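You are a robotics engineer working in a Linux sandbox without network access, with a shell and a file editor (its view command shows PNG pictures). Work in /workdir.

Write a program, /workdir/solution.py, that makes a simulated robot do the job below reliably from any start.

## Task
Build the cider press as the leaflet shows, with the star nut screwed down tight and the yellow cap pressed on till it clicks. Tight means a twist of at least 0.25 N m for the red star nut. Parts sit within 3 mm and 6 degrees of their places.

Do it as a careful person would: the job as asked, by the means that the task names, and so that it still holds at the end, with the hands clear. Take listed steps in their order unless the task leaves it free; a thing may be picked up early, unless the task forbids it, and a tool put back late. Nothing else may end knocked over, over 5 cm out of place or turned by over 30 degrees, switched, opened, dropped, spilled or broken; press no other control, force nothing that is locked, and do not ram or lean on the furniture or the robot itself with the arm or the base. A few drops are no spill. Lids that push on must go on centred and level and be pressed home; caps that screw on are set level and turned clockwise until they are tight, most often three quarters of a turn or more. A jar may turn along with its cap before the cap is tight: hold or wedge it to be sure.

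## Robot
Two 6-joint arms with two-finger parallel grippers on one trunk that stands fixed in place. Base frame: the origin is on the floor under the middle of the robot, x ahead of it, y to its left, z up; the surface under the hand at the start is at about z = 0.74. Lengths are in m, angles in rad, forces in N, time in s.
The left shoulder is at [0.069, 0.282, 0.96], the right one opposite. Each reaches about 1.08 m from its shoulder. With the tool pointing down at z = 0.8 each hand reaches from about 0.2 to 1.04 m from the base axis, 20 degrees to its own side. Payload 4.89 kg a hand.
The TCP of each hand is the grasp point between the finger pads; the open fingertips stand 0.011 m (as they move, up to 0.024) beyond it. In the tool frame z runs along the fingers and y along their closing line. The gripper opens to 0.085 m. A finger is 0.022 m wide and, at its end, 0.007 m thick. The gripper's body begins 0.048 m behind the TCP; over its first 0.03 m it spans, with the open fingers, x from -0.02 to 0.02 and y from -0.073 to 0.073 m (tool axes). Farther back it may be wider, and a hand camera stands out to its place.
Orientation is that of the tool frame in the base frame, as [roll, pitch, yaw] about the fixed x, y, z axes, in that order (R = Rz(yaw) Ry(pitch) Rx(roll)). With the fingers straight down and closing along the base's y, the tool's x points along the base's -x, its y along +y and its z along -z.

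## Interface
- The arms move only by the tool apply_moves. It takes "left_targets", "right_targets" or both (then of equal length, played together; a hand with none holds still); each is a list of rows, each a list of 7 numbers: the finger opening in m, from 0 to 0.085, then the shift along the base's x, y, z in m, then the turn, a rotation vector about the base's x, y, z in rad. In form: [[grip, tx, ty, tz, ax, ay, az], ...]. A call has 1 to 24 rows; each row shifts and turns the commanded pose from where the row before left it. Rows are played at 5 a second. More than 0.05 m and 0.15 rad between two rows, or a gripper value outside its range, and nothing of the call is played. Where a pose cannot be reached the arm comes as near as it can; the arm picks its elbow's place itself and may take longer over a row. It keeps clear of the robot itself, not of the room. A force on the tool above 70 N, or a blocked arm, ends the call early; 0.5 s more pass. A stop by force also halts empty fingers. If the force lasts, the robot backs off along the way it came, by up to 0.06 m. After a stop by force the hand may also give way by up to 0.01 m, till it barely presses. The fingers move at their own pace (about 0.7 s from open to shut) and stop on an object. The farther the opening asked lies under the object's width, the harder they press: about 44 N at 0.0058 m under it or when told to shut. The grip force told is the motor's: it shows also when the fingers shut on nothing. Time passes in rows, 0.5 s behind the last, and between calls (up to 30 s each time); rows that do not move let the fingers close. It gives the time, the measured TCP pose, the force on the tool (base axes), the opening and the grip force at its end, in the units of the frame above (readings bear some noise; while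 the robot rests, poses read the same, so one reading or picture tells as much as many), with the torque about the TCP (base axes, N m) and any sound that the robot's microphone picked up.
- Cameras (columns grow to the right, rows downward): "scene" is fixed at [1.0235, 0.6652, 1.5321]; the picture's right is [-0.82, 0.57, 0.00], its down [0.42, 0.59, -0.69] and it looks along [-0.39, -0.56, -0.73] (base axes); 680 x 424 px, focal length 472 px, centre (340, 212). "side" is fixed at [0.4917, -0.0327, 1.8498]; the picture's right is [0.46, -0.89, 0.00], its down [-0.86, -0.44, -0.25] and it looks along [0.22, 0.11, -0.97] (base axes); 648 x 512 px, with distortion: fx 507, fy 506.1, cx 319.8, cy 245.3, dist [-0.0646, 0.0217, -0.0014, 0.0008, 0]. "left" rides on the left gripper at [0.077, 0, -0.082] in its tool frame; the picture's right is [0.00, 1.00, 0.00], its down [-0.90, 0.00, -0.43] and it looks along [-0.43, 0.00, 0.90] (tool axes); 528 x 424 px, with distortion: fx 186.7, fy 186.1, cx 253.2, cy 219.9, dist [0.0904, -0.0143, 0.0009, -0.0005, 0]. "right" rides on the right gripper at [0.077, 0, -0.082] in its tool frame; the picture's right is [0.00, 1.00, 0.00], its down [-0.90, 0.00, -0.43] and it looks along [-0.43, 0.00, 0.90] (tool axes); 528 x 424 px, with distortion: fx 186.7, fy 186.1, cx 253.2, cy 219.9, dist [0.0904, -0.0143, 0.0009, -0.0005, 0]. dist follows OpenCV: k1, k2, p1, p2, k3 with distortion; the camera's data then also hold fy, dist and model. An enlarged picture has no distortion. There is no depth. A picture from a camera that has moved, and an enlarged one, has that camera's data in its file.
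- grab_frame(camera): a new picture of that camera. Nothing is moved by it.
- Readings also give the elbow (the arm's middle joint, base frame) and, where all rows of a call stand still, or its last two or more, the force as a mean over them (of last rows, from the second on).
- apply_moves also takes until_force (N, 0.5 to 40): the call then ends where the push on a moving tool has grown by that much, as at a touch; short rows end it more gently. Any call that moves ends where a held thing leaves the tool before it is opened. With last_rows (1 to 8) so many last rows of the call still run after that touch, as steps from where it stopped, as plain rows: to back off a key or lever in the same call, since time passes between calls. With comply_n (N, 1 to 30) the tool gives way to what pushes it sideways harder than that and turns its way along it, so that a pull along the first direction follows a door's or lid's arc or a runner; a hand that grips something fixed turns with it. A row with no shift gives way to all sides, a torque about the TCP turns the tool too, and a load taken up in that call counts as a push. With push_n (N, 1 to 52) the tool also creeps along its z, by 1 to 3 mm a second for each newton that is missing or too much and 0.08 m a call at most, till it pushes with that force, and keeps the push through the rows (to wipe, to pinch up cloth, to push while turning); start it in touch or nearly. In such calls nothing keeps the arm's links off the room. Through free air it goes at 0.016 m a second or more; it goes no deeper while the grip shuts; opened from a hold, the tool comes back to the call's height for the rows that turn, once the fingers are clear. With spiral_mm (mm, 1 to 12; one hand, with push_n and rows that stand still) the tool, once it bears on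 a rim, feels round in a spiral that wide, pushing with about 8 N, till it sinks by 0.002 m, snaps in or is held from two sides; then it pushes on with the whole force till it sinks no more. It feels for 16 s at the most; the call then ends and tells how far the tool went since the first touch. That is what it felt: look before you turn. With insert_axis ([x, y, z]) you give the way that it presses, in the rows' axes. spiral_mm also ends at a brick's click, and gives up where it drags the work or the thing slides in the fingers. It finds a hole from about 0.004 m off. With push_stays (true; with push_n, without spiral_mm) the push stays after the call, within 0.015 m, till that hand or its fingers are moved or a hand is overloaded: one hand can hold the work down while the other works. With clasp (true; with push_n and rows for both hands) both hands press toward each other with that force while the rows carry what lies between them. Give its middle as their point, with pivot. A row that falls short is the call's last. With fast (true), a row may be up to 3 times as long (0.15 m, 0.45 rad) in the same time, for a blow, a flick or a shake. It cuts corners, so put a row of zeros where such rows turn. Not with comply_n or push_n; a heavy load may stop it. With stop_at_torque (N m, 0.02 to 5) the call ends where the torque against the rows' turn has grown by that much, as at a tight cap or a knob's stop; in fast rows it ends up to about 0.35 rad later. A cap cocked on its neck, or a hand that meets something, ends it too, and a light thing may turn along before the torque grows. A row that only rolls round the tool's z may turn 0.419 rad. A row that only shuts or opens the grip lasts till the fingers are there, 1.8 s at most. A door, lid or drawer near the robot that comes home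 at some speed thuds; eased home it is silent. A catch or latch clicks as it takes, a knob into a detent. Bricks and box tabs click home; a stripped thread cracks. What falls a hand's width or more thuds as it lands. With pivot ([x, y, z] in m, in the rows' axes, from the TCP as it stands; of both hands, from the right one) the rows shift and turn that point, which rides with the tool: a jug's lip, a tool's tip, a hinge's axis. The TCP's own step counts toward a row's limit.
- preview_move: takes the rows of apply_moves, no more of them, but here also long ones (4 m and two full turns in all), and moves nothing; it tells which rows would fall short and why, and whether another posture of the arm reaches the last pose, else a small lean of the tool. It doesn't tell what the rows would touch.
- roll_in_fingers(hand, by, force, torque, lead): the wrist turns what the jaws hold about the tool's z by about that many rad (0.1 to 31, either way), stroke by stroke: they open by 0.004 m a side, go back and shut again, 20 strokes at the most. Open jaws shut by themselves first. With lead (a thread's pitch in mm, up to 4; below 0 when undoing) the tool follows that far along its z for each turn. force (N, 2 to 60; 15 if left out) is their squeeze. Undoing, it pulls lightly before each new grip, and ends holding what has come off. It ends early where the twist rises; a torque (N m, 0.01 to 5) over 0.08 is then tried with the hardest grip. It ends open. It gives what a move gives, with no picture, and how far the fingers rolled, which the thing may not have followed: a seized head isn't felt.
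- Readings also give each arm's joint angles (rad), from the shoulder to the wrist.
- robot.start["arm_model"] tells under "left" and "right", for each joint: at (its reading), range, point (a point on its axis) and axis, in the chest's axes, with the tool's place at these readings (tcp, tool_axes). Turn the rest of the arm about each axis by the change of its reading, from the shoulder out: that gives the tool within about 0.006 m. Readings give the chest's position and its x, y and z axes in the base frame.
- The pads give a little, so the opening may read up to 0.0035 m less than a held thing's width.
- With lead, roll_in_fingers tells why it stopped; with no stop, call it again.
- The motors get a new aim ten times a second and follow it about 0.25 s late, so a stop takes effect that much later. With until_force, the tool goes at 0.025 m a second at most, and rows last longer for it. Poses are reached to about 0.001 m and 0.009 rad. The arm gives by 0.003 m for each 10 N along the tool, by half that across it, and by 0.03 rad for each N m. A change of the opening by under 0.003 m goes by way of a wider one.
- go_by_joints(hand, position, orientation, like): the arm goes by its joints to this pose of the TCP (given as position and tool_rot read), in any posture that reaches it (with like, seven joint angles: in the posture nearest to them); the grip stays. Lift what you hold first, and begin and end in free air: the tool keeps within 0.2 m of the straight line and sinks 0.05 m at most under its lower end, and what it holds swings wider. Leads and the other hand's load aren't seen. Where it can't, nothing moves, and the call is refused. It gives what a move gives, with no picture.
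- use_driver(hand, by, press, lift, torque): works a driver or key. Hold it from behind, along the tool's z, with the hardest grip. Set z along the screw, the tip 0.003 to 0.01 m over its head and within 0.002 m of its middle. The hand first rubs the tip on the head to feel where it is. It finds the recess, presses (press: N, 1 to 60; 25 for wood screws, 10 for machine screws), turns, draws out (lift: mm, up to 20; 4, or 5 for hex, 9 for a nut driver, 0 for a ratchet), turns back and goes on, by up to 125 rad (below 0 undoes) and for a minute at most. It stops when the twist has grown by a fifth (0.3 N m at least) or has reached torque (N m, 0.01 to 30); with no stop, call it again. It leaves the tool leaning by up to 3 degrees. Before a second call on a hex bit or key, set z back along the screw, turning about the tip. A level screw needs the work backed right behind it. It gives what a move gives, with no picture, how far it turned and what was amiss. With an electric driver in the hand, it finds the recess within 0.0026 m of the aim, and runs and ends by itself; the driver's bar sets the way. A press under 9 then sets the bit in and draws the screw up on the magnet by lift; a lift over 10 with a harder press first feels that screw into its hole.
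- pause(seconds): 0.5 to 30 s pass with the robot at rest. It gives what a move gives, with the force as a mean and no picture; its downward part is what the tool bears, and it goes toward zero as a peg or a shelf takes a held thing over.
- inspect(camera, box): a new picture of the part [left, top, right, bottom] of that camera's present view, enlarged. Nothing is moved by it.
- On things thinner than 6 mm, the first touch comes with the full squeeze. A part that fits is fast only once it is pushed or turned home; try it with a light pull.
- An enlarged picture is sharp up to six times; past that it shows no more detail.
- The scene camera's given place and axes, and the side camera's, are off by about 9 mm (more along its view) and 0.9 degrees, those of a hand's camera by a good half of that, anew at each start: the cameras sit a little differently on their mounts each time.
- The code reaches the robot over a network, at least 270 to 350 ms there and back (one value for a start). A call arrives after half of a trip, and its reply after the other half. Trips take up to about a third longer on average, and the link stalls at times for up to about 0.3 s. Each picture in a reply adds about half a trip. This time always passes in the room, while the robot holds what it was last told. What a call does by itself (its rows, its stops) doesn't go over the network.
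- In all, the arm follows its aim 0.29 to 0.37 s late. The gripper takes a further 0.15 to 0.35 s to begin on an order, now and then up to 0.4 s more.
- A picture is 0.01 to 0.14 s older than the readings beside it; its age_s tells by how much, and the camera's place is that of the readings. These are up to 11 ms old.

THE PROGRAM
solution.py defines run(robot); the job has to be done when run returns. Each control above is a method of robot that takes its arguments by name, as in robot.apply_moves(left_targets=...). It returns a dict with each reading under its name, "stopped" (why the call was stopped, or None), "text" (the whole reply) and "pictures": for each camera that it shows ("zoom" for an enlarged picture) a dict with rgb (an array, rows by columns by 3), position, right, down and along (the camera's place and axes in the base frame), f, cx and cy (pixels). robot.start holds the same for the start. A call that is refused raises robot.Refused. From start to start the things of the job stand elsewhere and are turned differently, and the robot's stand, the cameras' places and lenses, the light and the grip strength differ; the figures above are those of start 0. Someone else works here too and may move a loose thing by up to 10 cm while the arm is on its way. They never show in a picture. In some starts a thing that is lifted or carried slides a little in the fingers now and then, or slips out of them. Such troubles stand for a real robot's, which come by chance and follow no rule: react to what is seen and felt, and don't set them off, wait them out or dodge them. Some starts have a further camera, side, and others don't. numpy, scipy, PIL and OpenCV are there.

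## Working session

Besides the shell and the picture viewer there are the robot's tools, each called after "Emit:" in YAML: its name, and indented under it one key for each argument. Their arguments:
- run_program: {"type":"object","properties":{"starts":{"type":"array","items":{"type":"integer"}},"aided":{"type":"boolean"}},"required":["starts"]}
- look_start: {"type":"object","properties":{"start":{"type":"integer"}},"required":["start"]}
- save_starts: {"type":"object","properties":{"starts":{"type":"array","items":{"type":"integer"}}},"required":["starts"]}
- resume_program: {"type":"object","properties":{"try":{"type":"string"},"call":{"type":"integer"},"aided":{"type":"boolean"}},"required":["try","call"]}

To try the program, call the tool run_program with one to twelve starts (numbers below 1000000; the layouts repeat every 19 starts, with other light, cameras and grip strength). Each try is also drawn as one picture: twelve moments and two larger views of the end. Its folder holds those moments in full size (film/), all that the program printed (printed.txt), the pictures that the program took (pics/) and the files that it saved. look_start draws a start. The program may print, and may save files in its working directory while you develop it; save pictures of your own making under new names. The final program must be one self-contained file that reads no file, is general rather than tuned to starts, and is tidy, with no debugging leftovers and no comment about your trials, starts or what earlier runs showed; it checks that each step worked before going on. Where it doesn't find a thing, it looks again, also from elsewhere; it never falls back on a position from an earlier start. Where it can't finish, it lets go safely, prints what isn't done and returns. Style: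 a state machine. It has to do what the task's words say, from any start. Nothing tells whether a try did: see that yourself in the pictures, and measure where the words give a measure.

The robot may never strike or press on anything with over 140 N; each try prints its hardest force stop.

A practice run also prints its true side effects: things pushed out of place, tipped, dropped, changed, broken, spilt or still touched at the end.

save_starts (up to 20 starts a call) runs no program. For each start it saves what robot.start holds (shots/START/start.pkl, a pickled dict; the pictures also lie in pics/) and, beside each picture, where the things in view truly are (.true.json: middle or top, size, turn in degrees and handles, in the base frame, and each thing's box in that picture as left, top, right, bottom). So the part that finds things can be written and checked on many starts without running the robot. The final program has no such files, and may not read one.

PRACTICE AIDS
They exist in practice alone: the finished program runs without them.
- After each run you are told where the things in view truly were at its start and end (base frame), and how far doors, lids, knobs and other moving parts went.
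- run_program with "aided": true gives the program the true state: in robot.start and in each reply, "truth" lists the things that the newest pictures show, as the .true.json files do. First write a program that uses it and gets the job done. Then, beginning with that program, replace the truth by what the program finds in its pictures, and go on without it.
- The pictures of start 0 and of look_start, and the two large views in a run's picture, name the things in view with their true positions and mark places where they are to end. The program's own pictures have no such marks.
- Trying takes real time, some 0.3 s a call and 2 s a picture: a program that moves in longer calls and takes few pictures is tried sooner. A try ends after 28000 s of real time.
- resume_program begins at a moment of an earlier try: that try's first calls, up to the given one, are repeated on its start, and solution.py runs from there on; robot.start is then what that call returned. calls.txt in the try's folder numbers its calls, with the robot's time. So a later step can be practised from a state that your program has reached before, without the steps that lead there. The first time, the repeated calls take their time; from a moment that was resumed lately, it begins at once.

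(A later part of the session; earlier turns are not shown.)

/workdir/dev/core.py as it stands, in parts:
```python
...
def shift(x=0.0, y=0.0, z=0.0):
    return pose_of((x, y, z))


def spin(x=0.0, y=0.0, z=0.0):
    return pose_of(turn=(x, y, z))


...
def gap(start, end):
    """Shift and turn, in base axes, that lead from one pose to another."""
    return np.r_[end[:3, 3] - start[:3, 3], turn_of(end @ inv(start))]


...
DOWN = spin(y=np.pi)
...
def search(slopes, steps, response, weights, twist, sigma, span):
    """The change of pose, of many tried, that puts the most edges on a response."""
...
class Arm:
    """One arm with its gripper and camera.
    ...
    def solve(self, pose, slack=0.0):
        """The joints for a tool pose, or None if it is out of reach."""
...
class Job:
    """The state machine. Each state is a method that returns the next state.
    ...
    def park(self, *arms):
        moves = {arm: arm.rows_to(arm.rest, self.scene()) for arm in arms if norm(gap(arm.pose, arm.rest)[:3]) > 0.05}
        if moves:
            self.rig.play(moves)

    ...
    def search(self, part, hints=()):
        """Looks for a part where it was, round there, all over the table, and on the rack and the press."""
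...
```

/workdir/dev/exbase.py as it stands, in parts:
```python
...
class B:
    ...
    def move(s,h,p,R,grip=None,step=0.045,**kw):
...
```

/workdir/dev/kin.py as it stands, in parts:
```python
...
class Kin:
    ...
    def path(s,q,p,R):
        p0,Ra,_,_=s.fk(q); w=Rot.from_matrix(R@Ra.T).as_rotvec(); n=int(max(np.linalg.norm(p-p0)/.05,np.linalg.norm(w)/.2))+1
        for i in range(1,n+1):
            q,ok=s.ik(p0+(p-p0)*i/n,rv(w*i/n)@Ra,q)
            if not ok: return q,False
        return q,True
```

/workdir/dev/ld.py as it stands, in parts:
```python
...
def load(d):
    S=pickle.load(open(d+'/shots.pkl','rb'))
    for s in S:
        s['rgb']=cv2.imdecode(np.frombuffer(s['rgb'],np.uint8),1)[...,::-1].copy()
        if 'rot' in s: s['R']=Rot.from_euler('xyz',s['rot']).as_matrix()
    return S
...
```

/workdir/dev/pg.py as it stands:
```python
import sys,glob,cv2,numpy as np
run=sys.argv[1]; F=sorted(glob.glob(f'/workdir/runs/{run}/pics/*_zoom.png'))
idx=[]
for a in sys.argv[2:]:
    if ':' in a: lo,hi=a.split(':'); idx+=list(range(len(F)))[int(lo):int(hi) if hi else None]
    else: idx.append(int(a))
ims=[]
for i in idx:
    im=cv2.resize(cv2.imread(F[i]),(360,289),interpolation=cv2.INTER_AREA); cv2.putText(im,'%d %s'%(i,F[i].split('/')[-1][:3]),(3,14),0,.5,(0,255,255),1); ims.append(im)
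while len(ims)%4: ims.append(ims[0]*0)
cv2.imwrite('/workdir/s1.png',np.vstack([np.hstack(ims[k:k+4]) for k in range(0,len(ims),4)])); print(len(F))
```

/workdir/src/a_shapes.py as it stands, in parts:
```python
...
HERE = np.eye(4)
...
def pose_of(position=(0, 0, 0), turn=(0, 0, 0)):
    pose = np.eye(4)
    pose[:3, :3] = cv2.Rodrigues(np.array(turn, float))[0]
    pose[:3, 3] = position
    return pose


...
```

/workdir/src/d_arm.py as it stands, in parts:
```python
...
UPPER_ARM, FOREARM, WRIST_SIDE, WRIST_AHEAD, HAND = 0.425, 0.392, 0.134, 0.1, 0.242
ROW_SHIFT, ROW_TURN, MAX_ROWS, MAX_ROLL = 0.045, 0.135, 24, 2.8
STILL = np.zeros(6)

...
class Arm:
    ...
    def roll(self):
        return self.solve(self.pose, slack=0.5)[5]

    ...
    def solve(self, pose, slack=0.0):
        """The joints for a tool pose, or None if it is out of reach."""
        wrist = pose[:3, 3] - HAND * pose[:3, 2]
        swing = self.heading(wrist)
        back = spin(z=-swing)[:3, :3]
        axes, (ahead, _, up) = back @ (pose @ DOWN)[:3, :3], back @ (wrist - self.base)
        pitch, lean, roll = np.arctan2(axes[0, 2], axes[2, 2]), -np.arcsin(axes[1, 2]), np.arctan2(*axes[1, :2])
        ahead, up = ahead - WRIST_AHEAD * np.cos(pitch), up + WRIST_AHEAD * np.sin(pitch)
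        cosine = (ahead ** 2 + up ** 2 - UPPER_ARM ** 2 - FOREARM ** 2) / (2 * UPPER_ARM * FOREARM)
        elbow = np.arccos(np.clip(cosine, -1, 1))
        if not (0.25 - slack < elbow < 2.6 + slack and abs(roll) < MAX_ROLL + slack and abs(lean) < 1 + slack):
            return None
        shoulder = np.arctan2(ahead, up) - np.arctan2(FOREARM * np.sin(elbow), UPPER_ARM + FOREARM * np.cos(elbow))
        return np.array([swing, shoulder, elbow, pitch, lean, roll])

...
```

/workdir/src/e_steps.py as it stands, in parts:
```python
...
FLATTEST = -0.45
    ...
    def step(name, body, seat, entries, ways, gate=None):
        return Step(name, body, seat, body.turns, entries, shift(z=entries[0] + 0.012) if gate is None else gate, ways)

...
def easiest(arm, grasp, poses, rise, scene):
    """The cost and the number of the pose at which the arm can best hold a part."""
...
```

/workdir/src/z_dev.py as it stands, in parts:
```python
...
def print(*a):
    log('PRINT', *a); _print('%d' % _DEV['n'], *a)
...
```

View /workdir/s1.png

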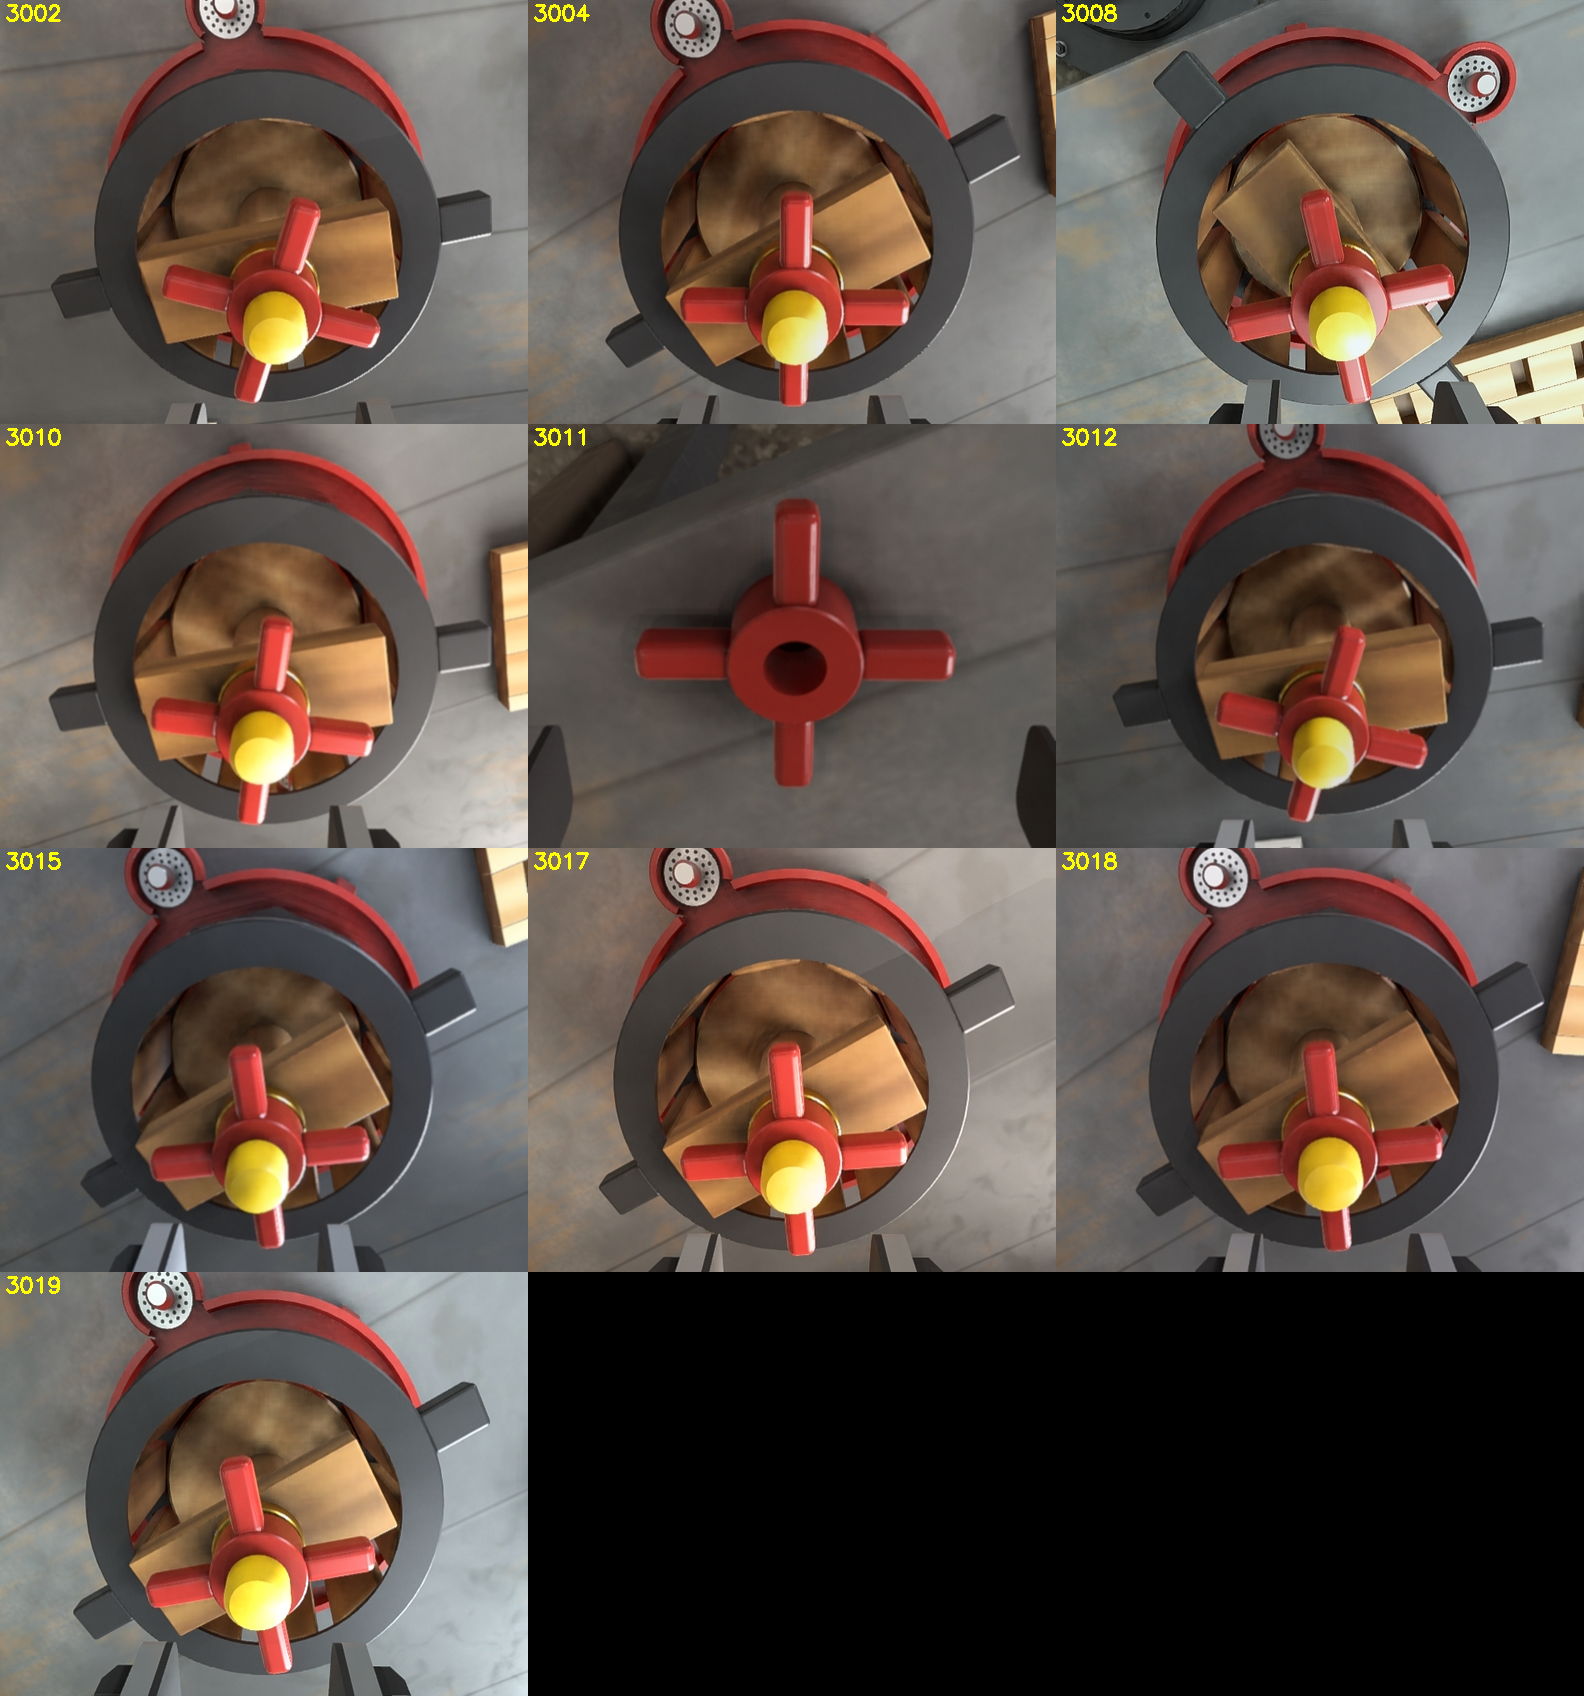

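```bash
cd /workdir && sed -n '/^def rests/,$p' src/e_steps.py; python3 - <<'E'
import pickle,glob
f=sorted(glob.glob('shots/*/start.pkl'))
if f:
    s=pickle.load(open(f[0],'rb')); m=s['arm_model']['left']
    print({k:(v if k!='joints' else [j['range'] for j in v]) for k,v in m.items()})
E
cat runs/019_start9/printed.txt; grep -A8 "== pick star nut" runs/019_start9/log.txt | cut -c1-200; grep -h "NUT'" runs/0*/log.txt | grep -o "'NUT', '[^']*'\|'CAP', '[^']*'\|'STRAINER', '[^']*'" | awk '{gsub(/[\[\x27,]/,""); if ($2<420) print $1,int($2),int($3)}' | sort | uniq | tr '\n' ';'
```

```text
def rests(body, pose):
    """Ways to put a fallen part down: upright, leaning so little that it rights itself, on its side, as it lies."""
    tipping = unit(np.array([pose[2, 1], -pose[2, 0], 0])) * np.arctan2(body.upper[0], body.middle[2])
    leaning = [pose_of(turn=tipping * part) for part in (0.3, 0.55) if body.round]
    sides = [spin(y=angle * DEG) @ turn for angle in (90, 107)[:1 + body.round]
             for turn in around(2, first=45 * DEG * (body is NUT))]
    return [*body.flips, *leaning, *sides, pose_of(turn=turn_of(pose))]


def can_be_raised(pose, arms, scene):
    """Whether a hand could come at a lying part from its top end, as it must to stand it up."""
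    hand = pose_of(pose[:3, 3], bearing_of(pose) * Z) @ shift(0.025, 0, 0.02) @ spin(y=0.85) @ DOWN
    return any(easiest(arm, Grasp(hand, 0.028, 0.048, 0.0, 0.0), [HERE], 0.05, scene)[0] < 1.5 for arm in arms)


def detour(body, spot, rest, ways, arms, scene):
    """The step that puts a part down on the table, turned from upright by rest."""
    seat = shift(*spot, TABLE)
    rest = shift(z=-carry(rest, body.hull)[:, 2].min()) @ pose_of(-carry(rest, body.middle) * (1, 1, 0)) @ rest
    turns = [turn @ rest for turn in around(ROUND)]
    if body.round and lean_of(rest) > 1:
        turns = [turn for turn in turns if can_be_raised(seat @ turn, arms, scene)] or turns
    return Step("detour", body, seat, turns, [0.0], shift(z=0.025), usable(ways, seat @ rest, []))


def drags(body, pose, scene):
    """Steps that draw a part along under the shut fingertips, those that free it most first."""
    middle = carry(pose, body.middle)
    points = carry(pose, filling(body)[:20] * 0.7 + body.middle) + (0, 0, 1)
    points[:, 2] -= body.crossings(carry(inv(pose), points), np.tile(-pose[2, :3], (len(points), 1)))[0].min(1)
    touches = [Grasp(inv(pose) @ shift(*point) @ turn @ spin(y=tilt) @ DOWN @ shift(z=-fingertip(0)), 0.0, 0.0, 0.0,
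                     20 * norm((point - middle)[:2]) + abs(tilt))
               for point in points[np.isfinite(points[:, 2])] for turn in around(8) for tilt in (0, 0.3, -0.3)]
    touches = usable(touches, pose, scene)

    def freedom(way):
        rooms = [[clearance(body, shift(*way * part) @ pose, [thing], 0.05) for thing in scene]
                 for part in (0, 0.3, 0.6, 1)]
        return sum(rooms[-1]) - 20 * np.maximum(0, np.minimum(0, rooms[0]) - rooms).sum() - 0.1 * norm(way)

    ways = [at[:3, 3] for length in (0.02, 0.06) for at in around(16, length)]
    return [Step("drag", body, shift(*way) @ pose, [HERE], [0.0], shift(z=0.025), touches)
            for way in sorted(ways, key=freedom, reverse=True)]


def misplacement(body, pose, seat):
    """How far a part is from a seat: sideways, in height and in angle."""
    relative = min((inv(seat) @ pose @ turn for turn in body.alike), key=lambda pose: norm(turn_of(pose)))
    angle = lean_of(relative) if body.round or body is NUT else norm(turn_of(relative))
    return np.array([norm(relative[:2, 3]), np.abs(carry(relative, body.hull) - body.hull)[:, 2].max(), angle])


def awkwardness(joints):
    elbow, pitch, lean, roll = joints[2:]
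    return (0.15 * abs(roll) + 2 * max(0, abs(roll) - 2.4) + 3 * max(0, 0.6 - elbow)
            + 3 * max(0, elbow - 2.3) + 0.3 * abs(lean) + 0.5 * max(0, pitch))


def easiest(arm, grasp, poses, rise, scene):
    """The cost and the number of the pose at which the arm can best hold a part."""
    options = []
    for number, tool in enumerate(pose @ grasp.tool for pose in poses):
        postures = [arm.solve(shift(z=height) @ tool) for height in (0, rise) if tool[2, 2] < FLATTEST]
        if postures and all(joints is not None for joints in postures):
            options.append((max(map(awkwardness, postures)), number, postures[0]))
    best = (np.inf, None)
    for cost, number, joints in sorted(options, key=lambda option: option[0]):
        if cost < best[0]:
            room = min(arm.room(joints, scene, width, 0.005) for width in (grasp.width, grasp.opening))
            if room > 0.0003:
                best = min(best, (cost + 250 * (0.005 - room), number))
    return best


def plan_move(arms, step, starts, seat, scene, failed=()):
    """Chooses the arm and the grasp, one of the part's like poses and the turn at which it is seated.

    No starts are given for a part that is already held.
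    """
    best, least = None, np.inf
    seats = [seat @ turn for turn in step.turns]
    for arm, grasp in sorted(itertools.product(arms, step.grasps), key=lambda pair: pair[1].cost):
        cost = grasp.cost + 2 * max(0, -arm.side * (starts or seats)[0][1, 3]) + sum(
            arm is move.arm and np.allclose(grasp.tool, move.grasp.tool) for move in failed)
        if cost >= least:
            continue
        picking, taken = easiest(arm, grasp, starts, 0.05, scene) if starts else (0, None)
        if cost + picking >= least:
            continue
        placing, seated = easiest(arm, grasp, [shift(z=grasp.early) @ pose for pose in seats],
                                  step.gate[2, 3] - grasp.early, scene)
        if cost + picking + placing < least:
            best, least = Move(arm, grasp, taken, step.turns[seated]), cost + picking + placing
    return best
{'at': [-0.06353, 0.0007, 0.0, 1.80362, 1.80415, 1.5708, -0.06353], 'range': [[-2.96706, 2.96706], [-1.65806, 1.95477], [0.0, 0.0], [0.03491, 2.86234], [-1.15192, 4.76475], [-2.96706, 2.96706], [-3.05433, 3.05433]], 'point': [[0.06, 0.42, 0.0], [0.0688, 0.2823, 0.0], [0.0688, 0.2823, 0.0], [0.0607, 0.413, 0.425], [0.4413, 0.4373, 0.3343], [0.4494, 0.3105, 0.3343], [0.5492, 0.3169, 0.2343]], 'axis': [[0.0, 0.0, -1.0], [-0.0635, 0.998, 0.0], [0.0, 0.0, 0.0], [-0.0635, 0.998, 0.0], [0.0635, -0.998, 0.0], [0.998, 0.0635, 0.0], [0.0, 0.0, 1.0]], 'slides': [False, False, False, False, False, False, False], 'tcp': [0.5492, 0.3168, 0.0923], 'tool_axes': [[-1.0, 0.0, 0.0], [0.0, 1.0, 0.0], [0.0, 0.0, -1.0]]}
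40 strainer: induced drop
1405 strainer: the right hand lost what it held
3431 strainer: the right hand lost what it held
3645 strainer: the right hand lost what it held
CAP 391 343;CAP 392 341;CAP 394 343;NUT 405 -290;STRAINER 284 -252;STRAINER 284 -253;STRAINER 324 -309;STRAINER 325 -308;STRAINER 363 -340;STRAINER 365 -340;STRAINER 366 -341;grep: runs/019_start9/log.txt: No such file or directory
```

```bash
cd /workdir && cat > dev/p1.py <<'E'
import time, pickle
def run(robot):
    job = Job(robot); L, R = job.rig.arms
    job.park(L)
    out = []; t0 = time.time()
    cases = [(y, .76, yaw, 0, 0) for y in (-.42, .41, .2) for yaw in (0,)]
    cases += [(-.42, .76, yaw, 0, 0) for yaw in (1.2, -1.9, 2.0)]
    cases += [(.2, z, .9, a, b) for z in (.9,) for a, b in ((0, 0), (.6, 0), (-.6, 0), (0, .6), (0, -.6))]
    cases += [(y, z, .9, 0, 0) for y in (.1, .3, .41) for z in (.76, .85, 1.0)]
    cases += [(y, .76, yaw, 0, 0) for y in (-.55, -.3, -.2, -.1, 0) for yaw in (0, 2.0)]
    cases += [(-.42, .76, -.4, 0, b) for b in (-.3, -.6, .3)]
    for y, z, yaw, a, b in cases:
        if time.time() - t0 > 130: break
        poses = [R.pose] + [shift(x, y, z) @ spin(z=yaw) @ spin(x=a, y=b) @ DOWN for x in np.arange(.5, .19, -.02)]
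        rows = [[.085, *map(float, gap(p, q))] for p, q in zip(poses, poses[1:])]
        try: text = robot.preview_move(right_targets=rows)['text']
        except robot.Refused as e: text = 'REFUSED %s' % e
        out.append(((y, z, yaw, a, b), poses[1:], text))
    pickle.dump(out, open('prev.pkl', 'wb')); print(len(out), time.time() - t0)
E
cat dev/core.py dev/p1.py > solution.py
```

```text
(no output)
```

Emit:
run_program:
  starts: [9]
  aided: true

```text
start 9: the program ran to its end; ended at 15 s after 34 calls; force stops 0; side effects: none; picture: runs/027_start9/film.png
truly, at the start (base frame, m): cider press pan middle [0.698, 0.05, 0.848], turned 94.0 degrees; slotted foot ring middle [0.434, 0.053, 0.748], turned -7.0 degrees; oak stave middle [0.578, 0.371, 0.796], turned -95.0 degrees; oak stave middle [0.574, 0.328, 0.796], turned -95.0 degrees; oak stave middle [0.571, 0.284, 0.796], turned -95.0 degrees; oak stave middle [0.567, 0.24, 0.796], turned -95.0 degrees; oak stave middle [0.563, 0.196, 0.796], turned -95.0 degrees; oak stave middle [0.632, 0.367, 0.796], turned -95.0 degrees; oak stave middle [0.628, 0.323, 0.796], turned -95.0 degrees; oak stave middle [0.624, 0.279, 0.796], turned -95.0 degrees; oak stave middle [0.621, 0.235, 0.796], turned -95.0 degrees; oak stave middle [0.617, 0.191, 0.796], turned -95.0 degrees; top hoop middle [0.603, -0.165, 0.748], turned -11.0 degrees; pressing plate middle [0.634, -0.443, 0.785], turned -119.0 degrees; pressure block middle [0.408, -0.223, 0.751], turned 71.0 degrees; thrust ring middle [0.335, -0.094, 0.745], turned -6.0 degrees
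truly, at the end (base frame, m): cider press pan middle [0.698, 0.05, 0.848], turned 94.0 degrees; slotted foot ring middle [0.434, 0.053, 0.748], turned -7.0 degrees; oak stave middle [0.578, 0.371, 0.796], turned -95.0 degrees; oak stave middle [0.574, 0.328, 0.796], turned -95.0 degrees; oak stave middle [0.571, 0.284, 0.796], turned -95.0 degrees; oak stave middle [0.567, 0.24, 0.796], turned -95.0 degrees; oak stave middle [0.563, 0.196, 0.796], turned -95.0 degrees; oak stave middle [0.632, 0.367, 0.796], turned -95.0 degrees; oak stave middle [0.628, 0.323, 0.796], turned -95.0 degrees; oak stave middle [0.624, 0.279, 0.796], turned -95.0 degrees; oak stave middle [0.621, 0.235, 0.796], turned -95.0 degrees; oak stave middle [0.617, 0.191, 0.796], turned -95.0 degrees; top hoop middle [0.603, -0.165, 0.748], turned -11.0 degrees; pressing plate middle [0.634, -0.443, 0.785], turned -119.0 degrees; pressure block middle [0.408, -0.223, 0.751], turned 71.0 degrees; thrust ring middle [0.335, -0.094, 0.745], turned -6.0 degrees
33 15.576255559921265
```

```bash
cd /workdir && cp dev/final_025.py solution.py; python3 - <<'E'
import pickle,glob
P=pickle.load(open(sorted(glob.glob('runs/*/prev.pkl'))[-1],'rb'))
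for c,p,t in P[:3]: print(c); print(t[:1500])
E
```

```text
(-0.42, 0.76, 0, 0, 0)
right hand would fall short: row 10, 11, 12, 13, 14, 15, 16 (row 10: the arm would meet the robot's body; short by 0.016 m and 0.0 rad; no clear posture reaches the last pose from here; it does with the tool turned by [-0.367, 0.367, 0.0] rad about the base axes)
(0.41, 0.76, 0, 0, 0)
right hand would fall short: row 1, 2, 9, 10, 11, 12, 13, 14, 15, 16 (row 1: joint 3 at its end (1 is at the shoulder); short by 0.019 m and 0.0 rad; no clear posture reaches the last pose from here)
(0.2, 0.76, 0, 0, 0)
every row is in reach
```

```bash
cd /workdir/dev && cat > t36.py <<'E'
from core import *
import pickle,glob,re,types
np.set_printoptions(precision=2,suppress=True,linewidth=170)
rig=types.SimpleNamespace(now={'pictures':{'right':None,'left':None}}); R=Arm(rig,'right',-1)
P=pickle.load(open(sorted(glob.glob('../runs/*/prev.pkl'))[-1],'rb'))
for c,p,t in P:
    m=re.search(r'short: row ([\d, ]+)\((.*?);',t)
    bad=[int(a)-1 for a in m[1].split(',')] if m else []
    print(c,''.join('X' if i in bad else '.' for i in range(len(p))),''.join('X' if R.solve(q) is None else '.' for q in p),end=' ')
    b=[i for i in bad if i>2]
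    print(*(('x%.2f'%p[b[0]][0,3],R.solve(p[b[0]-1],1),R.solve(p[b[0]],1),m[2][:45],re.search('short by \S+',t)[0]) if b else ()))
E
python3 t36.py
```

```text
(-0.42, 0.76, 0, 0, 0) .........XXXXXXX .....XXXXXXXXXXX x0.32 [-0.5   0.12  2.78 -0.    0.    0.5 ] [-0.54  0.08  2.83 -0.    0.    0.54] row 10: the arm would meet the robot's body short by 0.016
(0.41, 0.76, 0, 0, 0) XX......XXXXXXXX XXX............. x0.34 [ 1.07  1.2   0.66 -0.   -0.   -1.07] [ 1.09  1.18  0.71 -0.   -0.   -1.09] row 1: joint 3 at its end (1 is at the should short by 0.019
(0.2, 0.76, 0, 0, 0) ................ ................ 
(-0.42, 0.76, 1.2, 0, 0) .........XXXXXXX .....XXXXXXXXXXX x0.32 [-0.5   0.12  2.78  0.    0.    1.7 ] [-0.54  0.08  2.83  0.    0.    1.74] row 10: the arm would meet the robot's body short by 0.015
(-0.42, 0.76, -1.9, 0, 0) .........XXXXXXX .....XXXXXXXXXXX x0.32 [-0.5   0.12  2.78 -0.   -0.   -1.4 ] [-0.54  0.08  2.83 -0.   -0.   -1.36] row 10: the arm would meet the robot's body short by 0.015
(-0.42, 0.76, 2.0, 0, 0) .........XXXXXXX .....XXXXXXXXXXX x0.32 [-0.5   0.12  2.78  0.    0.    2.5 ] [-0.54  0.08  2.83  0.    0.    2.54] row 10: the arm would meet the robot's body short by 0.015
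(0.2, 0.9, 0.9, 0, 0) ..............XX ................ x0.22 [ 1.08  0.47  1.63 -0.   -0.   -0.18] [ 1.11  0.46  1.64 -0.   -0.   -0.21] row 15: the arm would meet the other arm short by 0.02
(0.2, 0.9, 0.9, 0.6, 0) ................ ................ 
(0.2, 0.9, 0.9, -0.6, 0) .......XXXXXXXXX ................ x0.36 [ 1.09  0.7   1.33  0.13 -0.59 -0.23] [ 1.12  0.68  1.35  0.15 -0.58 -0.26] row 8: the arm would meet the other arm short by 0.004
(0.2, 0.9, 0.9, 0, 0.6) X............XXX XX.............. x0.24 [ 1.02  0.81  1.02  0.6   0.07 -0.1 ] [ 1.05  0.79  1.05  0.59  0.08 -0.12] row 1: joint 3 at its end (1 is at the should short by 0.012
(0.2, 0.9, 0.9, 0, -0.6) ................ ................ 
(0.1, 0.76, 0.9, 0, 0) ..............XX ................ x0.22 [ 0.99  0.53  2.02 -0.   -0.   -0.09] [ 1.02  0.52  2.04 -0.   -0.   -0.12] row 15: the arm would meet the robot's body short by 0.009
(0.1, 0.85, 0.9, 0, 0) ................ ................ 
(0.1, 1.0, 0.9, 0, 0) ................ ................ 
(0.3, 0.76, 0.9, 0, 0) ...........XXXXX ................ x0.28 [ 1.07  0.88  1.31 -0.   -0.   -0.17] [ 1.1   0.87  1.33 -0.   -0.   -0.2 ] row 12: the arm would meet the other arm short by 0.011
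(0.3, 0.85, 0.9, 0, 0) ..........XXXXXX ................ x0.30 [ 1.05  0.78  1.23 -0.   -0.   -0.15] [ 1.07  0.77  1.26 -0.   -0.   -0.17] row 11: the arm would meet the other arm short by 0.016
(0.3, 1.0, 0.9, 0, 0) ..........XXXXXX ................ x0.30 [ 1.05  0.67  1.03 -0.   -0.   -0.15] [ 1.07  0.66  1.06 -0.   -0.   -0.17] row 11: the arm would meet the other arm short by 0.012
(0.41, 0.76, 0.9, 0, 0) XX......XXXXXXXX XXX............. x0.34 [ 1.07  1.2   0.66 -0.   -0.   -0.17] [ 1.09  1.18  0.71 -0.   -0.   -0.19] row 1: joint 3 at its end (1 is at the should short by 0.019
(0.41, 0.85, 0.9, 0, 0) XXX......XXXXXXX XXXX............ x0.32 [ 1.09  1.1   0.63 -0.   -0.   -0.19] [ 1.11  1.07  0.68 -0.   -0.   -0.21] row 1: joint 3 at its end (1 is at the should short by 0.032
(0.41, 1.0, 0.9, 0, 0) XXXXXXXX...XXXXX XXXXXXXXX....... x0.44 [ 0.98  1.24  0.   -0.   -0.   -0.08] [ 0.99  1.23  0.   -0.   -0.   -0.09] row 1: joint 3 at its end (1 is at the should short by 0.083
(-0.55, 0.76, 0, 0, 0) ...........XXXXX .......XXXXXXXXX x0.28 [-1.01  0.1   2.8  -0.    0.    1.01] [-1.09  0.07  2.85 -0.    0.    1.09] row 12: the arm would meet the robot's body short by 0.023
(-0.55, 0.76, 2.0, 0, 0) ...........XXXXX .......XXXXXXXXX x0.28 [-1.01  0.1   2.8   0.    0.    3.01] [-1.09  0.07  2.85  0.    0.    3.09] row 12: the arm would meet the robot's body short by 0.022
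(-0.3, 0.76, 0, 0, 0) ..........XXXXXX ......XXXXXXXXXX x0.30 [-0.05  0.13  2.76 -0.    0.    0.05] [-0.06  0.1   2.81 -0.    0.    0.06] row 11: the arm would meet the robot's body short by 0.007
(-0.3, 0.76, 2.0, 0, 0) ..........XXXXXX ......XXXXXXXXXX x0.30 [-0.05  0.13  2.76  0.    0.    2.05] [-0.06  0.1   2.81  0.    0.    2.06] row 11: the arm would meet the robot's body short by 0.007
(-0.2, 0.76, 0, 0, 0) ..............XX .........XXXXXXX x0.22 [ 0.39  0.13  2.76 -0.   -0.   -0.39] [ 0.43  0.1   2.8  -0.   -0.   -0.43] row 15: the arm would meet the robot's body short by 0.006
(-0.2, 0.76, 2.0, 0, 0) ..............XX .........XXXXXXX x0.22 [0.39 0.13 2.76 0.   0.   1.61] [0.43 0.1  2.8  0.   0.   1.57] row 15: the arm would meet the robot's body short by 0.016
(-0.1, 0.76, 0, 0, 0) ................ ................ 
(-0.1, 0.76, 2.0, 0, 0) ..............XX ................ x0.22 [ 0.68  0.26  2.54 -0.    0.    1.32] [ 0.72  0.25  2.56 -0.    0.    1.28] row 15: the arm would meet the robot's body short by 0.016
(0, 0.76, 0, 0, 0) ................ ................ 
(0, 0.76, 2.0, 0, 0) ..............XX ................ x0.22 [ 0.87  0.39  2.29 -0.    0.    1.13] [ 0.9   0.38  2.31 -0.    0.    1.1 ] row 15: the arm would meet the robot's body short by 0.016
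(-0.42, 0.76, -0.4, 0, -0.3) .....XXXXXXXXXXX ..XXXXXXXXXXXXXX x0.40 [-0.38  0.39  2.74 -0.3  -0.01 -0.02] [-0.41  0.39  2.79 -0.3   0.    0.01] row 6: the arm would meet the robot's body short by 0.006
(-0.42, 0.76, -0.4, 0, -0.6) ...XXXXXXXXXXXXX XXXXXXXXXXXXXXXX x0.44 [-0.31  0.73  2.73 -0.6  -0.05 -0.08] [-0.34  0.78  2.78 -0.6  -0.04 -0.05] row 4: the arm would meet the robot's body short by 0.005
(-0.42, 0.76, -0.4, 0, 0.3) ............XXXX .........XXXXXXX x0.26 [-0.58  0.03  2.73  0.3  -0.05  0.17] [-0.63 -0.02  2.79  0.29 -0.07  0.22] row 13: the arm would meet the robot's body short by 0.004/workdir/dev/t36.py:11: SyntaxWarning: invalid escape sequence '\S'
  print(*(('x%.2f'%p[b[0]][0,3],R.solve(p[b[0]-1],1),R.solve(p[b[0]],1),m[2][:45],re.search('short by \S+',t)[0]) if b else ()))
```

View /workdir/runs/025_start3011/pics/000_scene.png

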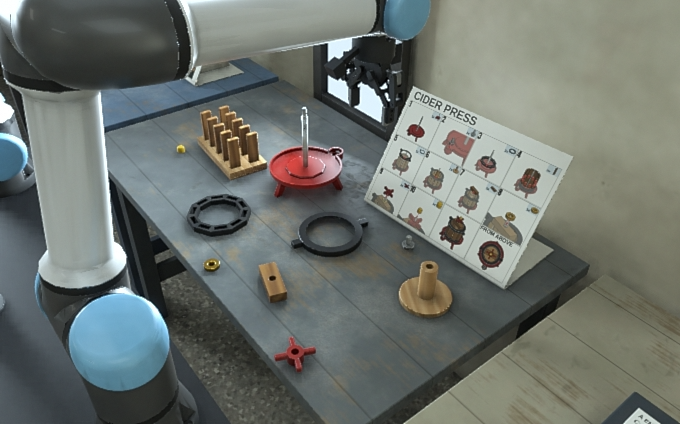

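```bash
cd /workdir && python3 - <<'E'
import sys; sys.path.insert(0,'dev'); from ed import sub
sub('d_arm.py','''        if not (0.25 - slack < elbow < 2.6 + slack and abs(roll) < MAX_ROLL + slack and abs(lean) < 1 + slack):
            return None
''','''        if elbow < 0.3 - 2 * slack or (np.array([-self.side * swing, elbow, abs(lean), abs(roll)]) > LIMITS + slack).any():
            return None
''')
sub('d_arm.py','''        if elbow < 0.3 - 2 * slack or (np.array([-self.side * swing, elbow, abs(lean), abs(roll)]) > LIMITS + slack).any():
''','''        if elbow < 0.3 - 2 * slack or (LIMITS + slack < (-self.side * swing, elbow, abs(lean), abs(roll))).any():
''')
sub('d_arm.py','''ROW_SHIFT, ROW_TURN, MAX_ROWS, MAX_ROLL = 0.045, 0.135, 24, 2.8
''','''ROW_SHIFT, ROW_TURN, MAX_ROWS = 0.045, 0.135, 24
# The greatest swing toward the other arm, bend of the elbow, side lean and roll.
LIMITS = np.array([1.03, 2.7, 1.0, 2.8])
''')
sub('e_steps.py','[HERE], 0.05, scene)[0] < 1.5 for arm in arms)','[HERE], 0.05 * Z, scene)[0] < 1.5 for arm in arms)')
sub('e_steps.py','postures = [arm.solve(shift(z=height) @ tool) for height in (0, rise) if tool[2, 2] < FLATTEST]',
    'postures = [arm.solve(offset @ tool) for offset in (HERE, pose_of(rise)) if tool[2, 2] < FLATTEST]')
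sub('e_steps.py','"""The cost and the number of the pose at which the arm can best hold a part."""','"""The cost and the number of the pose at which the arm can best hold a part and shift it by rise."""')
sub('e_steps.py','easiest(arm, grasp, starts, 0.05, scene)','easiest(arm, grasp, starts, 0.05 * Z, scene)')
sub('e_steps.py','step.gate[2, 3] - grasp.early, scene)','seat[:3, :3] @ step.gate[:3, 3] - grasp.early * Z, scene)')
sub('e_steps.py','arm is move.arm and np.allclose(grasp.tool, move.grasp.tool) for move in failed)','0.2 + 0.8 * np.allclose(grasp.tool, move.grasp.tool) for move in failed if move.arm is arm)')
E
grep -n "MAX_ROLL\|easiest(" src/*.py; python3 build.py; sed -n 1,75p src/e_steps.py; python3 - <<'E'
c=[l.split() for l in open('/workdir/runs/025_start3010/calls.txt')]
s='';n=0
for x in c:
    if x[3]=='inspect': s+=' %d'%n; n+=1
    else: s+='.'
print(s)
E
```

```text
src/e_steps.py:125:    return any(easiest(arm, Grasp(hand, 0.028, 0.048, 0.0, 0.0), [HERE], 0.05 * Z, scene)[0] < 1.5 for arm in arms)
src/e_steps.py:171:def easiest(arm, grasp, poses, rise, scene):
src/e_steps.py:199:        picking, taken = easiest(arm, grasp, starts, 0.05 * Z, scene) if starts else (0, None)
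src/e_steps.py:202:        placing, seated = easiest(arm, grasp, [shift(z=grasp.early) @ pose for pose in seats],


# ---------------------------------------------------------------- steps and grasps

Grasp = namedtuple("Grasp", "tool width opening early cost")
Move = namedtuple("Move", "arm grasp taken seated")

# A part, its seat and how it gets there. turns are the ways in which it may sit, entries the
# heights above the seat at which it may first touch something, and gate is the shift from the
# seat to where it is brought first, clear of everything.
Step = namedtuple("Step", "name body seat turns entries gate grasps")

# The upward part of the tool's z when the fingers come in as flat as they may.
FLATTEST = -0.45

# Where a fallen part can be pinched: a point, the closing line through it, and the width.
PINCHES = {
    STRAINER: [((0, 0, 0.026), Y, 0.012), ((0, 0, 0.011), Y, 0.028)],
    FOOT: [((0.061, 0, 0.008), X, 0.022)],
    STAVE: [((0, 0, height), line, width) for height in (0.088, 0.068, 0.05)
            for line, width in ((Y, 0.029), (X, 0.011))],
    HOOP: [((along, 0, 0.008), Y, 0.018) for along in (0.087, -0.087)]
    + [(at[:3, 3] + 0.011 * Z, at[:3, 0], 0.017) for at in around(4, 0.065, 45 * DEG)],
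    PLATE: [((0, 0, 0.072), Y, 0.034)],
    BLOCK: [((along, 0, 0.011), line, width) for along in (0, 0.035) for line, width in ((Y, 0.036), (Z, 0.022))],
    THRUST: [((0, 0, 0.005), Y, 0.034)],
    NUT: [((0, 0, 0.015), Y, 0.076), ((0, 0, 0.011), Z, 0.022)]
    + [(at[:3, 3] + 0.016 * Z, at[:3, 1], 0.01) for at in around(4, 0.03)],
    CAP: [((0, 0, 0.009), Y, 0.0196)]}


def grasps(at, width, depth, tilts, headings=(0,), slack=0.014, early=0.0, cost=0.0):
    """Ways to pinch a part from above, with the pads' hold centred below a point of its top.

    A positive tilt points the fingers along the heading, with the camera low behind them.
    early is how far above its seat the part has to be let go.
    """
    pad = np.array(list(itertools.product(np.linspace(-0.011, 0.011, 12), [0], np.linspace(-0.037, 0, 20))))
    found = []
    for heading, tilt in itertools.product(headings, tilts):
        hand = spin(y=-tilt * DEG) @ DOWN
        points = carry(hand, pad + (0, 0, fingertip(width)))
        rise = -depth - points[:, 2].min()
        along = -points[points[:, 2] + rise < 0, 0].mean()
        found.append(Grasp(pose_of(at, (0, 0, heading * DEG)) @ shift(along, 0, rise) @ hand,
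                           width, min(OPEN, width + slack), early, cost + abs(tilt) / 60))
    return found


def withdrawn(tool, distance):
    """The tool's pose after it has risen by this distance without moving along its closing line."""
    return pose_of(unit(Z - tool[:3, 1] * tool[2, 1]) * distance) @ tool


def usable(ways, pose, scene):
    """Those of the grasps that come from above and keep the gripper clear of the table and the scene."""
    return [grasp for grasp in ways if (pose @ grasp.tool)[2, 2] < FLATTEST and all(
        clearance(gripper(grasp.opening), withdrawn(pose @ grasp.tool, distance), [BENCH, *scene], 0.001) > 0.0003
        for distance in ((0, 0.012, 0.025, 0.04) if scene else (0,)))]


def pinches(body, pose):
    """A fallen part's pinches in the base frame, each with a cost. A small part can be taken from any side."""
    for (at, line, width), flip in itertools.product(PINCHES[body], body.flips):
        yield carry(pose @ flip, np.array(at)), (pose @ flip)[:3, :3] @ line, width, 0.0
    if body.radius < 0.025:
        middle = carry(pose, body.middle)
        for line in (turn[:3, 0] for turn in around(12, first=bearing_of(pose))[:6]):
            reach = (carry(pose, body.hull) - middle) @ line
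            yield middle + line * (reach.max() + reach.min()) / 2, line, np.ptp(reach), 1.5


def grasps_as_it_lies(body, pose, scene):
    """Ways to pinch a part from above, in whatever pose it is."""
    found = []
.. 0 1. 2 3. 4 5. 6 7.. 8. 9. 10. 11... 12. 13. 14. 15. 16..... 17.... 18... 19..... 20. 21.... 22. 23..... 24. 25.... 26. 27..... 28. 29.... 30. 31..... 32. 33.... 34. 35..... 36. 37...... 38. 39...... 40. 41.... 42. 43..... 44. 45.... 46. 47..... 48. 49.... 50. 51..... 52. 53... 54... 55... 56... 57... 58..... 59..... 60..... 61. 62... 63... 64... 65... 66... 67..... 68..... 69. 70. 71. 72. 73..... 74. 75.... 76. 77..... 78. 79... 80... 81... 82... 83... 84..... 85..... 86. 87. 88. 89. 90..... 91. 92.... 93. 94..... 95. 96... 97... 98... 99...... 100..... 101... 102..... 103. 104..... 105. 106....... 107. 108. 109. 110.... 111. 112. 113. 114.. 115. 116. 117. 118... 119 120. 121 122. 123 124. 125 126... 127. 128. 129. 130... 131. 132. 133. 134.. 135..... 136..... 137. 138. 139. 140.. 141...... 142...... 143. 144. 145. 146. 147..... 148..... 149. 150...... 151.... 152. 153..... 154.... 155.... 156. 157. 158. 159... 160..... 161...... 162...... 163...... 164...... 165...... 166...... 167...... 168...... 169...... 170....... 171... 172..... 173..... 174.
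```

```bash
cd /workdir && python3 dev/pg.py 025_start3010 52:56 61:65 78:82 95:99; sed -n 75,106p src/e_steps.py; cat dev/t31.py | head -40
```

```text
175
    found = []
    for at, (x, y, z), width, cost in pinches(body, pose):
        frame = inv(pose) @ pose_of(at, (0, 0, np.arctan2(-x, y))) @ spin(x=np.arctan2(z, np.hypot(x, y)))
        for depth, slack, extra in ((0.015, 0.014, 0.0), (0.009, 0.014, 0.3), (0.009, 0.007, 0.6))[:1 if cost else 3]:
            found += [grasp._replace(tool=frame @ grasp.tool) for grasp in
                      grasps((0, 0, 0.005), width, depth, range(-56, 57, 8), (0, 180), slack, cost=cost + extra)]
    return usable(found, pose, [(body, pose), *scene])


def leaflet_steps():
    slanted = (0, 15, -15, 30, -30)
    stave_grasps = [grasp for along in (0.0, 0.004, -0.004) for tilt in (30, 36, 42, -30, -36, -42) for grasp in grasps(
        (0, along, 0.1), 0.011, 0.02, [tilt], [90], slack=0.010, cost=50 * abs(along) + 1.2 * (tilt < 0))]

    def step(name, body, seat, entries, ways, gate=None):
        return Step(name, body, seat, body.turns, entries, shift(z=entries[0] + 0.012) if gate is None else gate, ways)

    def threaded(name, body, height, ways, *entries):
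        return step(name, body, shift(z=height), [SPINDLE_TOP - height, SHOULDER + 0.002 - height, *entries], ways)

    return [
        step("strainer", STRAINER, SPOUT @ shift(z=0.0345), [0.0205, 0.01],
             grasps((0, 0, 0.0335), 0.012, 0.012, slanted)),
        step("foot ring", FOOT, shift(z=FLOOR), [0.006],
             grasps((0.061, 0, 0.016), 0.022, 0.0125, (-36, -42, 36, 42), (90, -90), slack=0.01, early=0.0035),
             shift(z=0.183)),
        *(step("stave", STAVE, slot @ shift(z=FLOOR), [0.016], stave_grasps, shift(0.02, 0, 0.112)) for slot in SLOTS),
        step("top hoop", HOOP, shift(z=0.132), [0.013],
             grasps((0.089, 0, 0.016), 0.018, 0.013, slanted)
             + grasps((0.089, 0, 0.016), 0.018, 0.013, slanted, [180], cost=1.0), shift(z=0.096)),
        threaded("pressing plate", PLATE, 0.061,
                 grasps((0, 0, 0.089), 0.034, 0.024, (24, 30, 36, -24, -30, -36), slack=0.01, early=0.002), 0.087),
from core import *
import core,pickle,time,sys,glob,re
np.set_printoptions(precision=2,suppress=True,linewidth=170)
class R:
    start=pickle.load(open('/workdir/shots/0/start.pkl','rb'))
def mk(run):
    L=open(f'/workdir/runs/{run}/log.txt').read()
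    items=eval([l for l in L.split('\n') if l.startswith("[('PAN'")][-1])
    j=Job(R)
    def P(t):
        v=re.findall(r'-?[0-9.]+',t); return shift(*[float(x)/1e3 for x in v[:3]])@spin(z=float(v[3])*DEG)
    things=[t for t in (j.pan,j.rack,j.leaflet,*j.parts) if t.body is not STAVE]
    for t,(n,p) in zip(things,items): t.pose=p and P(p)
    j.racked=[p for p in j.parts if p.body is STAVE]
    for s,sl in zip(j.racked,RACK_SLOTS): s.pose=j.rack.pose@sl
    places=[t.pose[:2,3] for t in things if t is not j.leaflet]
    j.spots=places+[s for a,b in itertools.combinations(places,2) for s in np.linspace(a,b,5)[1:-1]]
    return j
def upto(j,body):
    for p in j.parts:
        if p.body is body: j.part=p; j.goal=p.step; return p
        p.pose=j.seat_of(p); j.built.append(p)
        if p in j.racked: j.racked.remove(p)
def lay(body,lean,yaw,xy,roll=0):
    r=spin(z=yaw)@spin(y=-lean*DEG)@spin(z=roll)
    return tidied(body,shift(*xy,TABLE-carry(r,body.hull)[:,2].min())@pose_of(-carry(r,body.middle)*(1,1,0))@r)
if __name__=='__main__':
    rng=np.random.default_rng(int(sys.argv[1]))
    runs=['019_start2','018_start15','018_start17','020_start8','020_start8','020_start10','017_start3','017_start5','017_start6','017_start16','015_start7','015_start14']
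    for spec in sys.argv[3:]:
        name,lean,*roll=spec.split(':')
        for k in range(int(sys.argv[2])):
            j=mk(rng.choice(runs)); body=getattr(core,name); p=upto(j,body)
            while True:
                a,b=j.pan.pose[:2,3],p.pose[:2,3]
                pose=lay(body,float(lean),rng.uniform(0,7),a+(b-a)*rng.uniform()+rng.normal(size=2)*.04,float(roll[0])*DEG if roll else 0)
                c=clearance(body,pose,j.scene(p),.06)
                if c>0.002 and pose[0,3]>.3 and norm(carry(pose,body.middle)[:2]-a)>.105: break
            p.pose=pose; out=[]; t0=time.process_time()
            for it in range(4):
```

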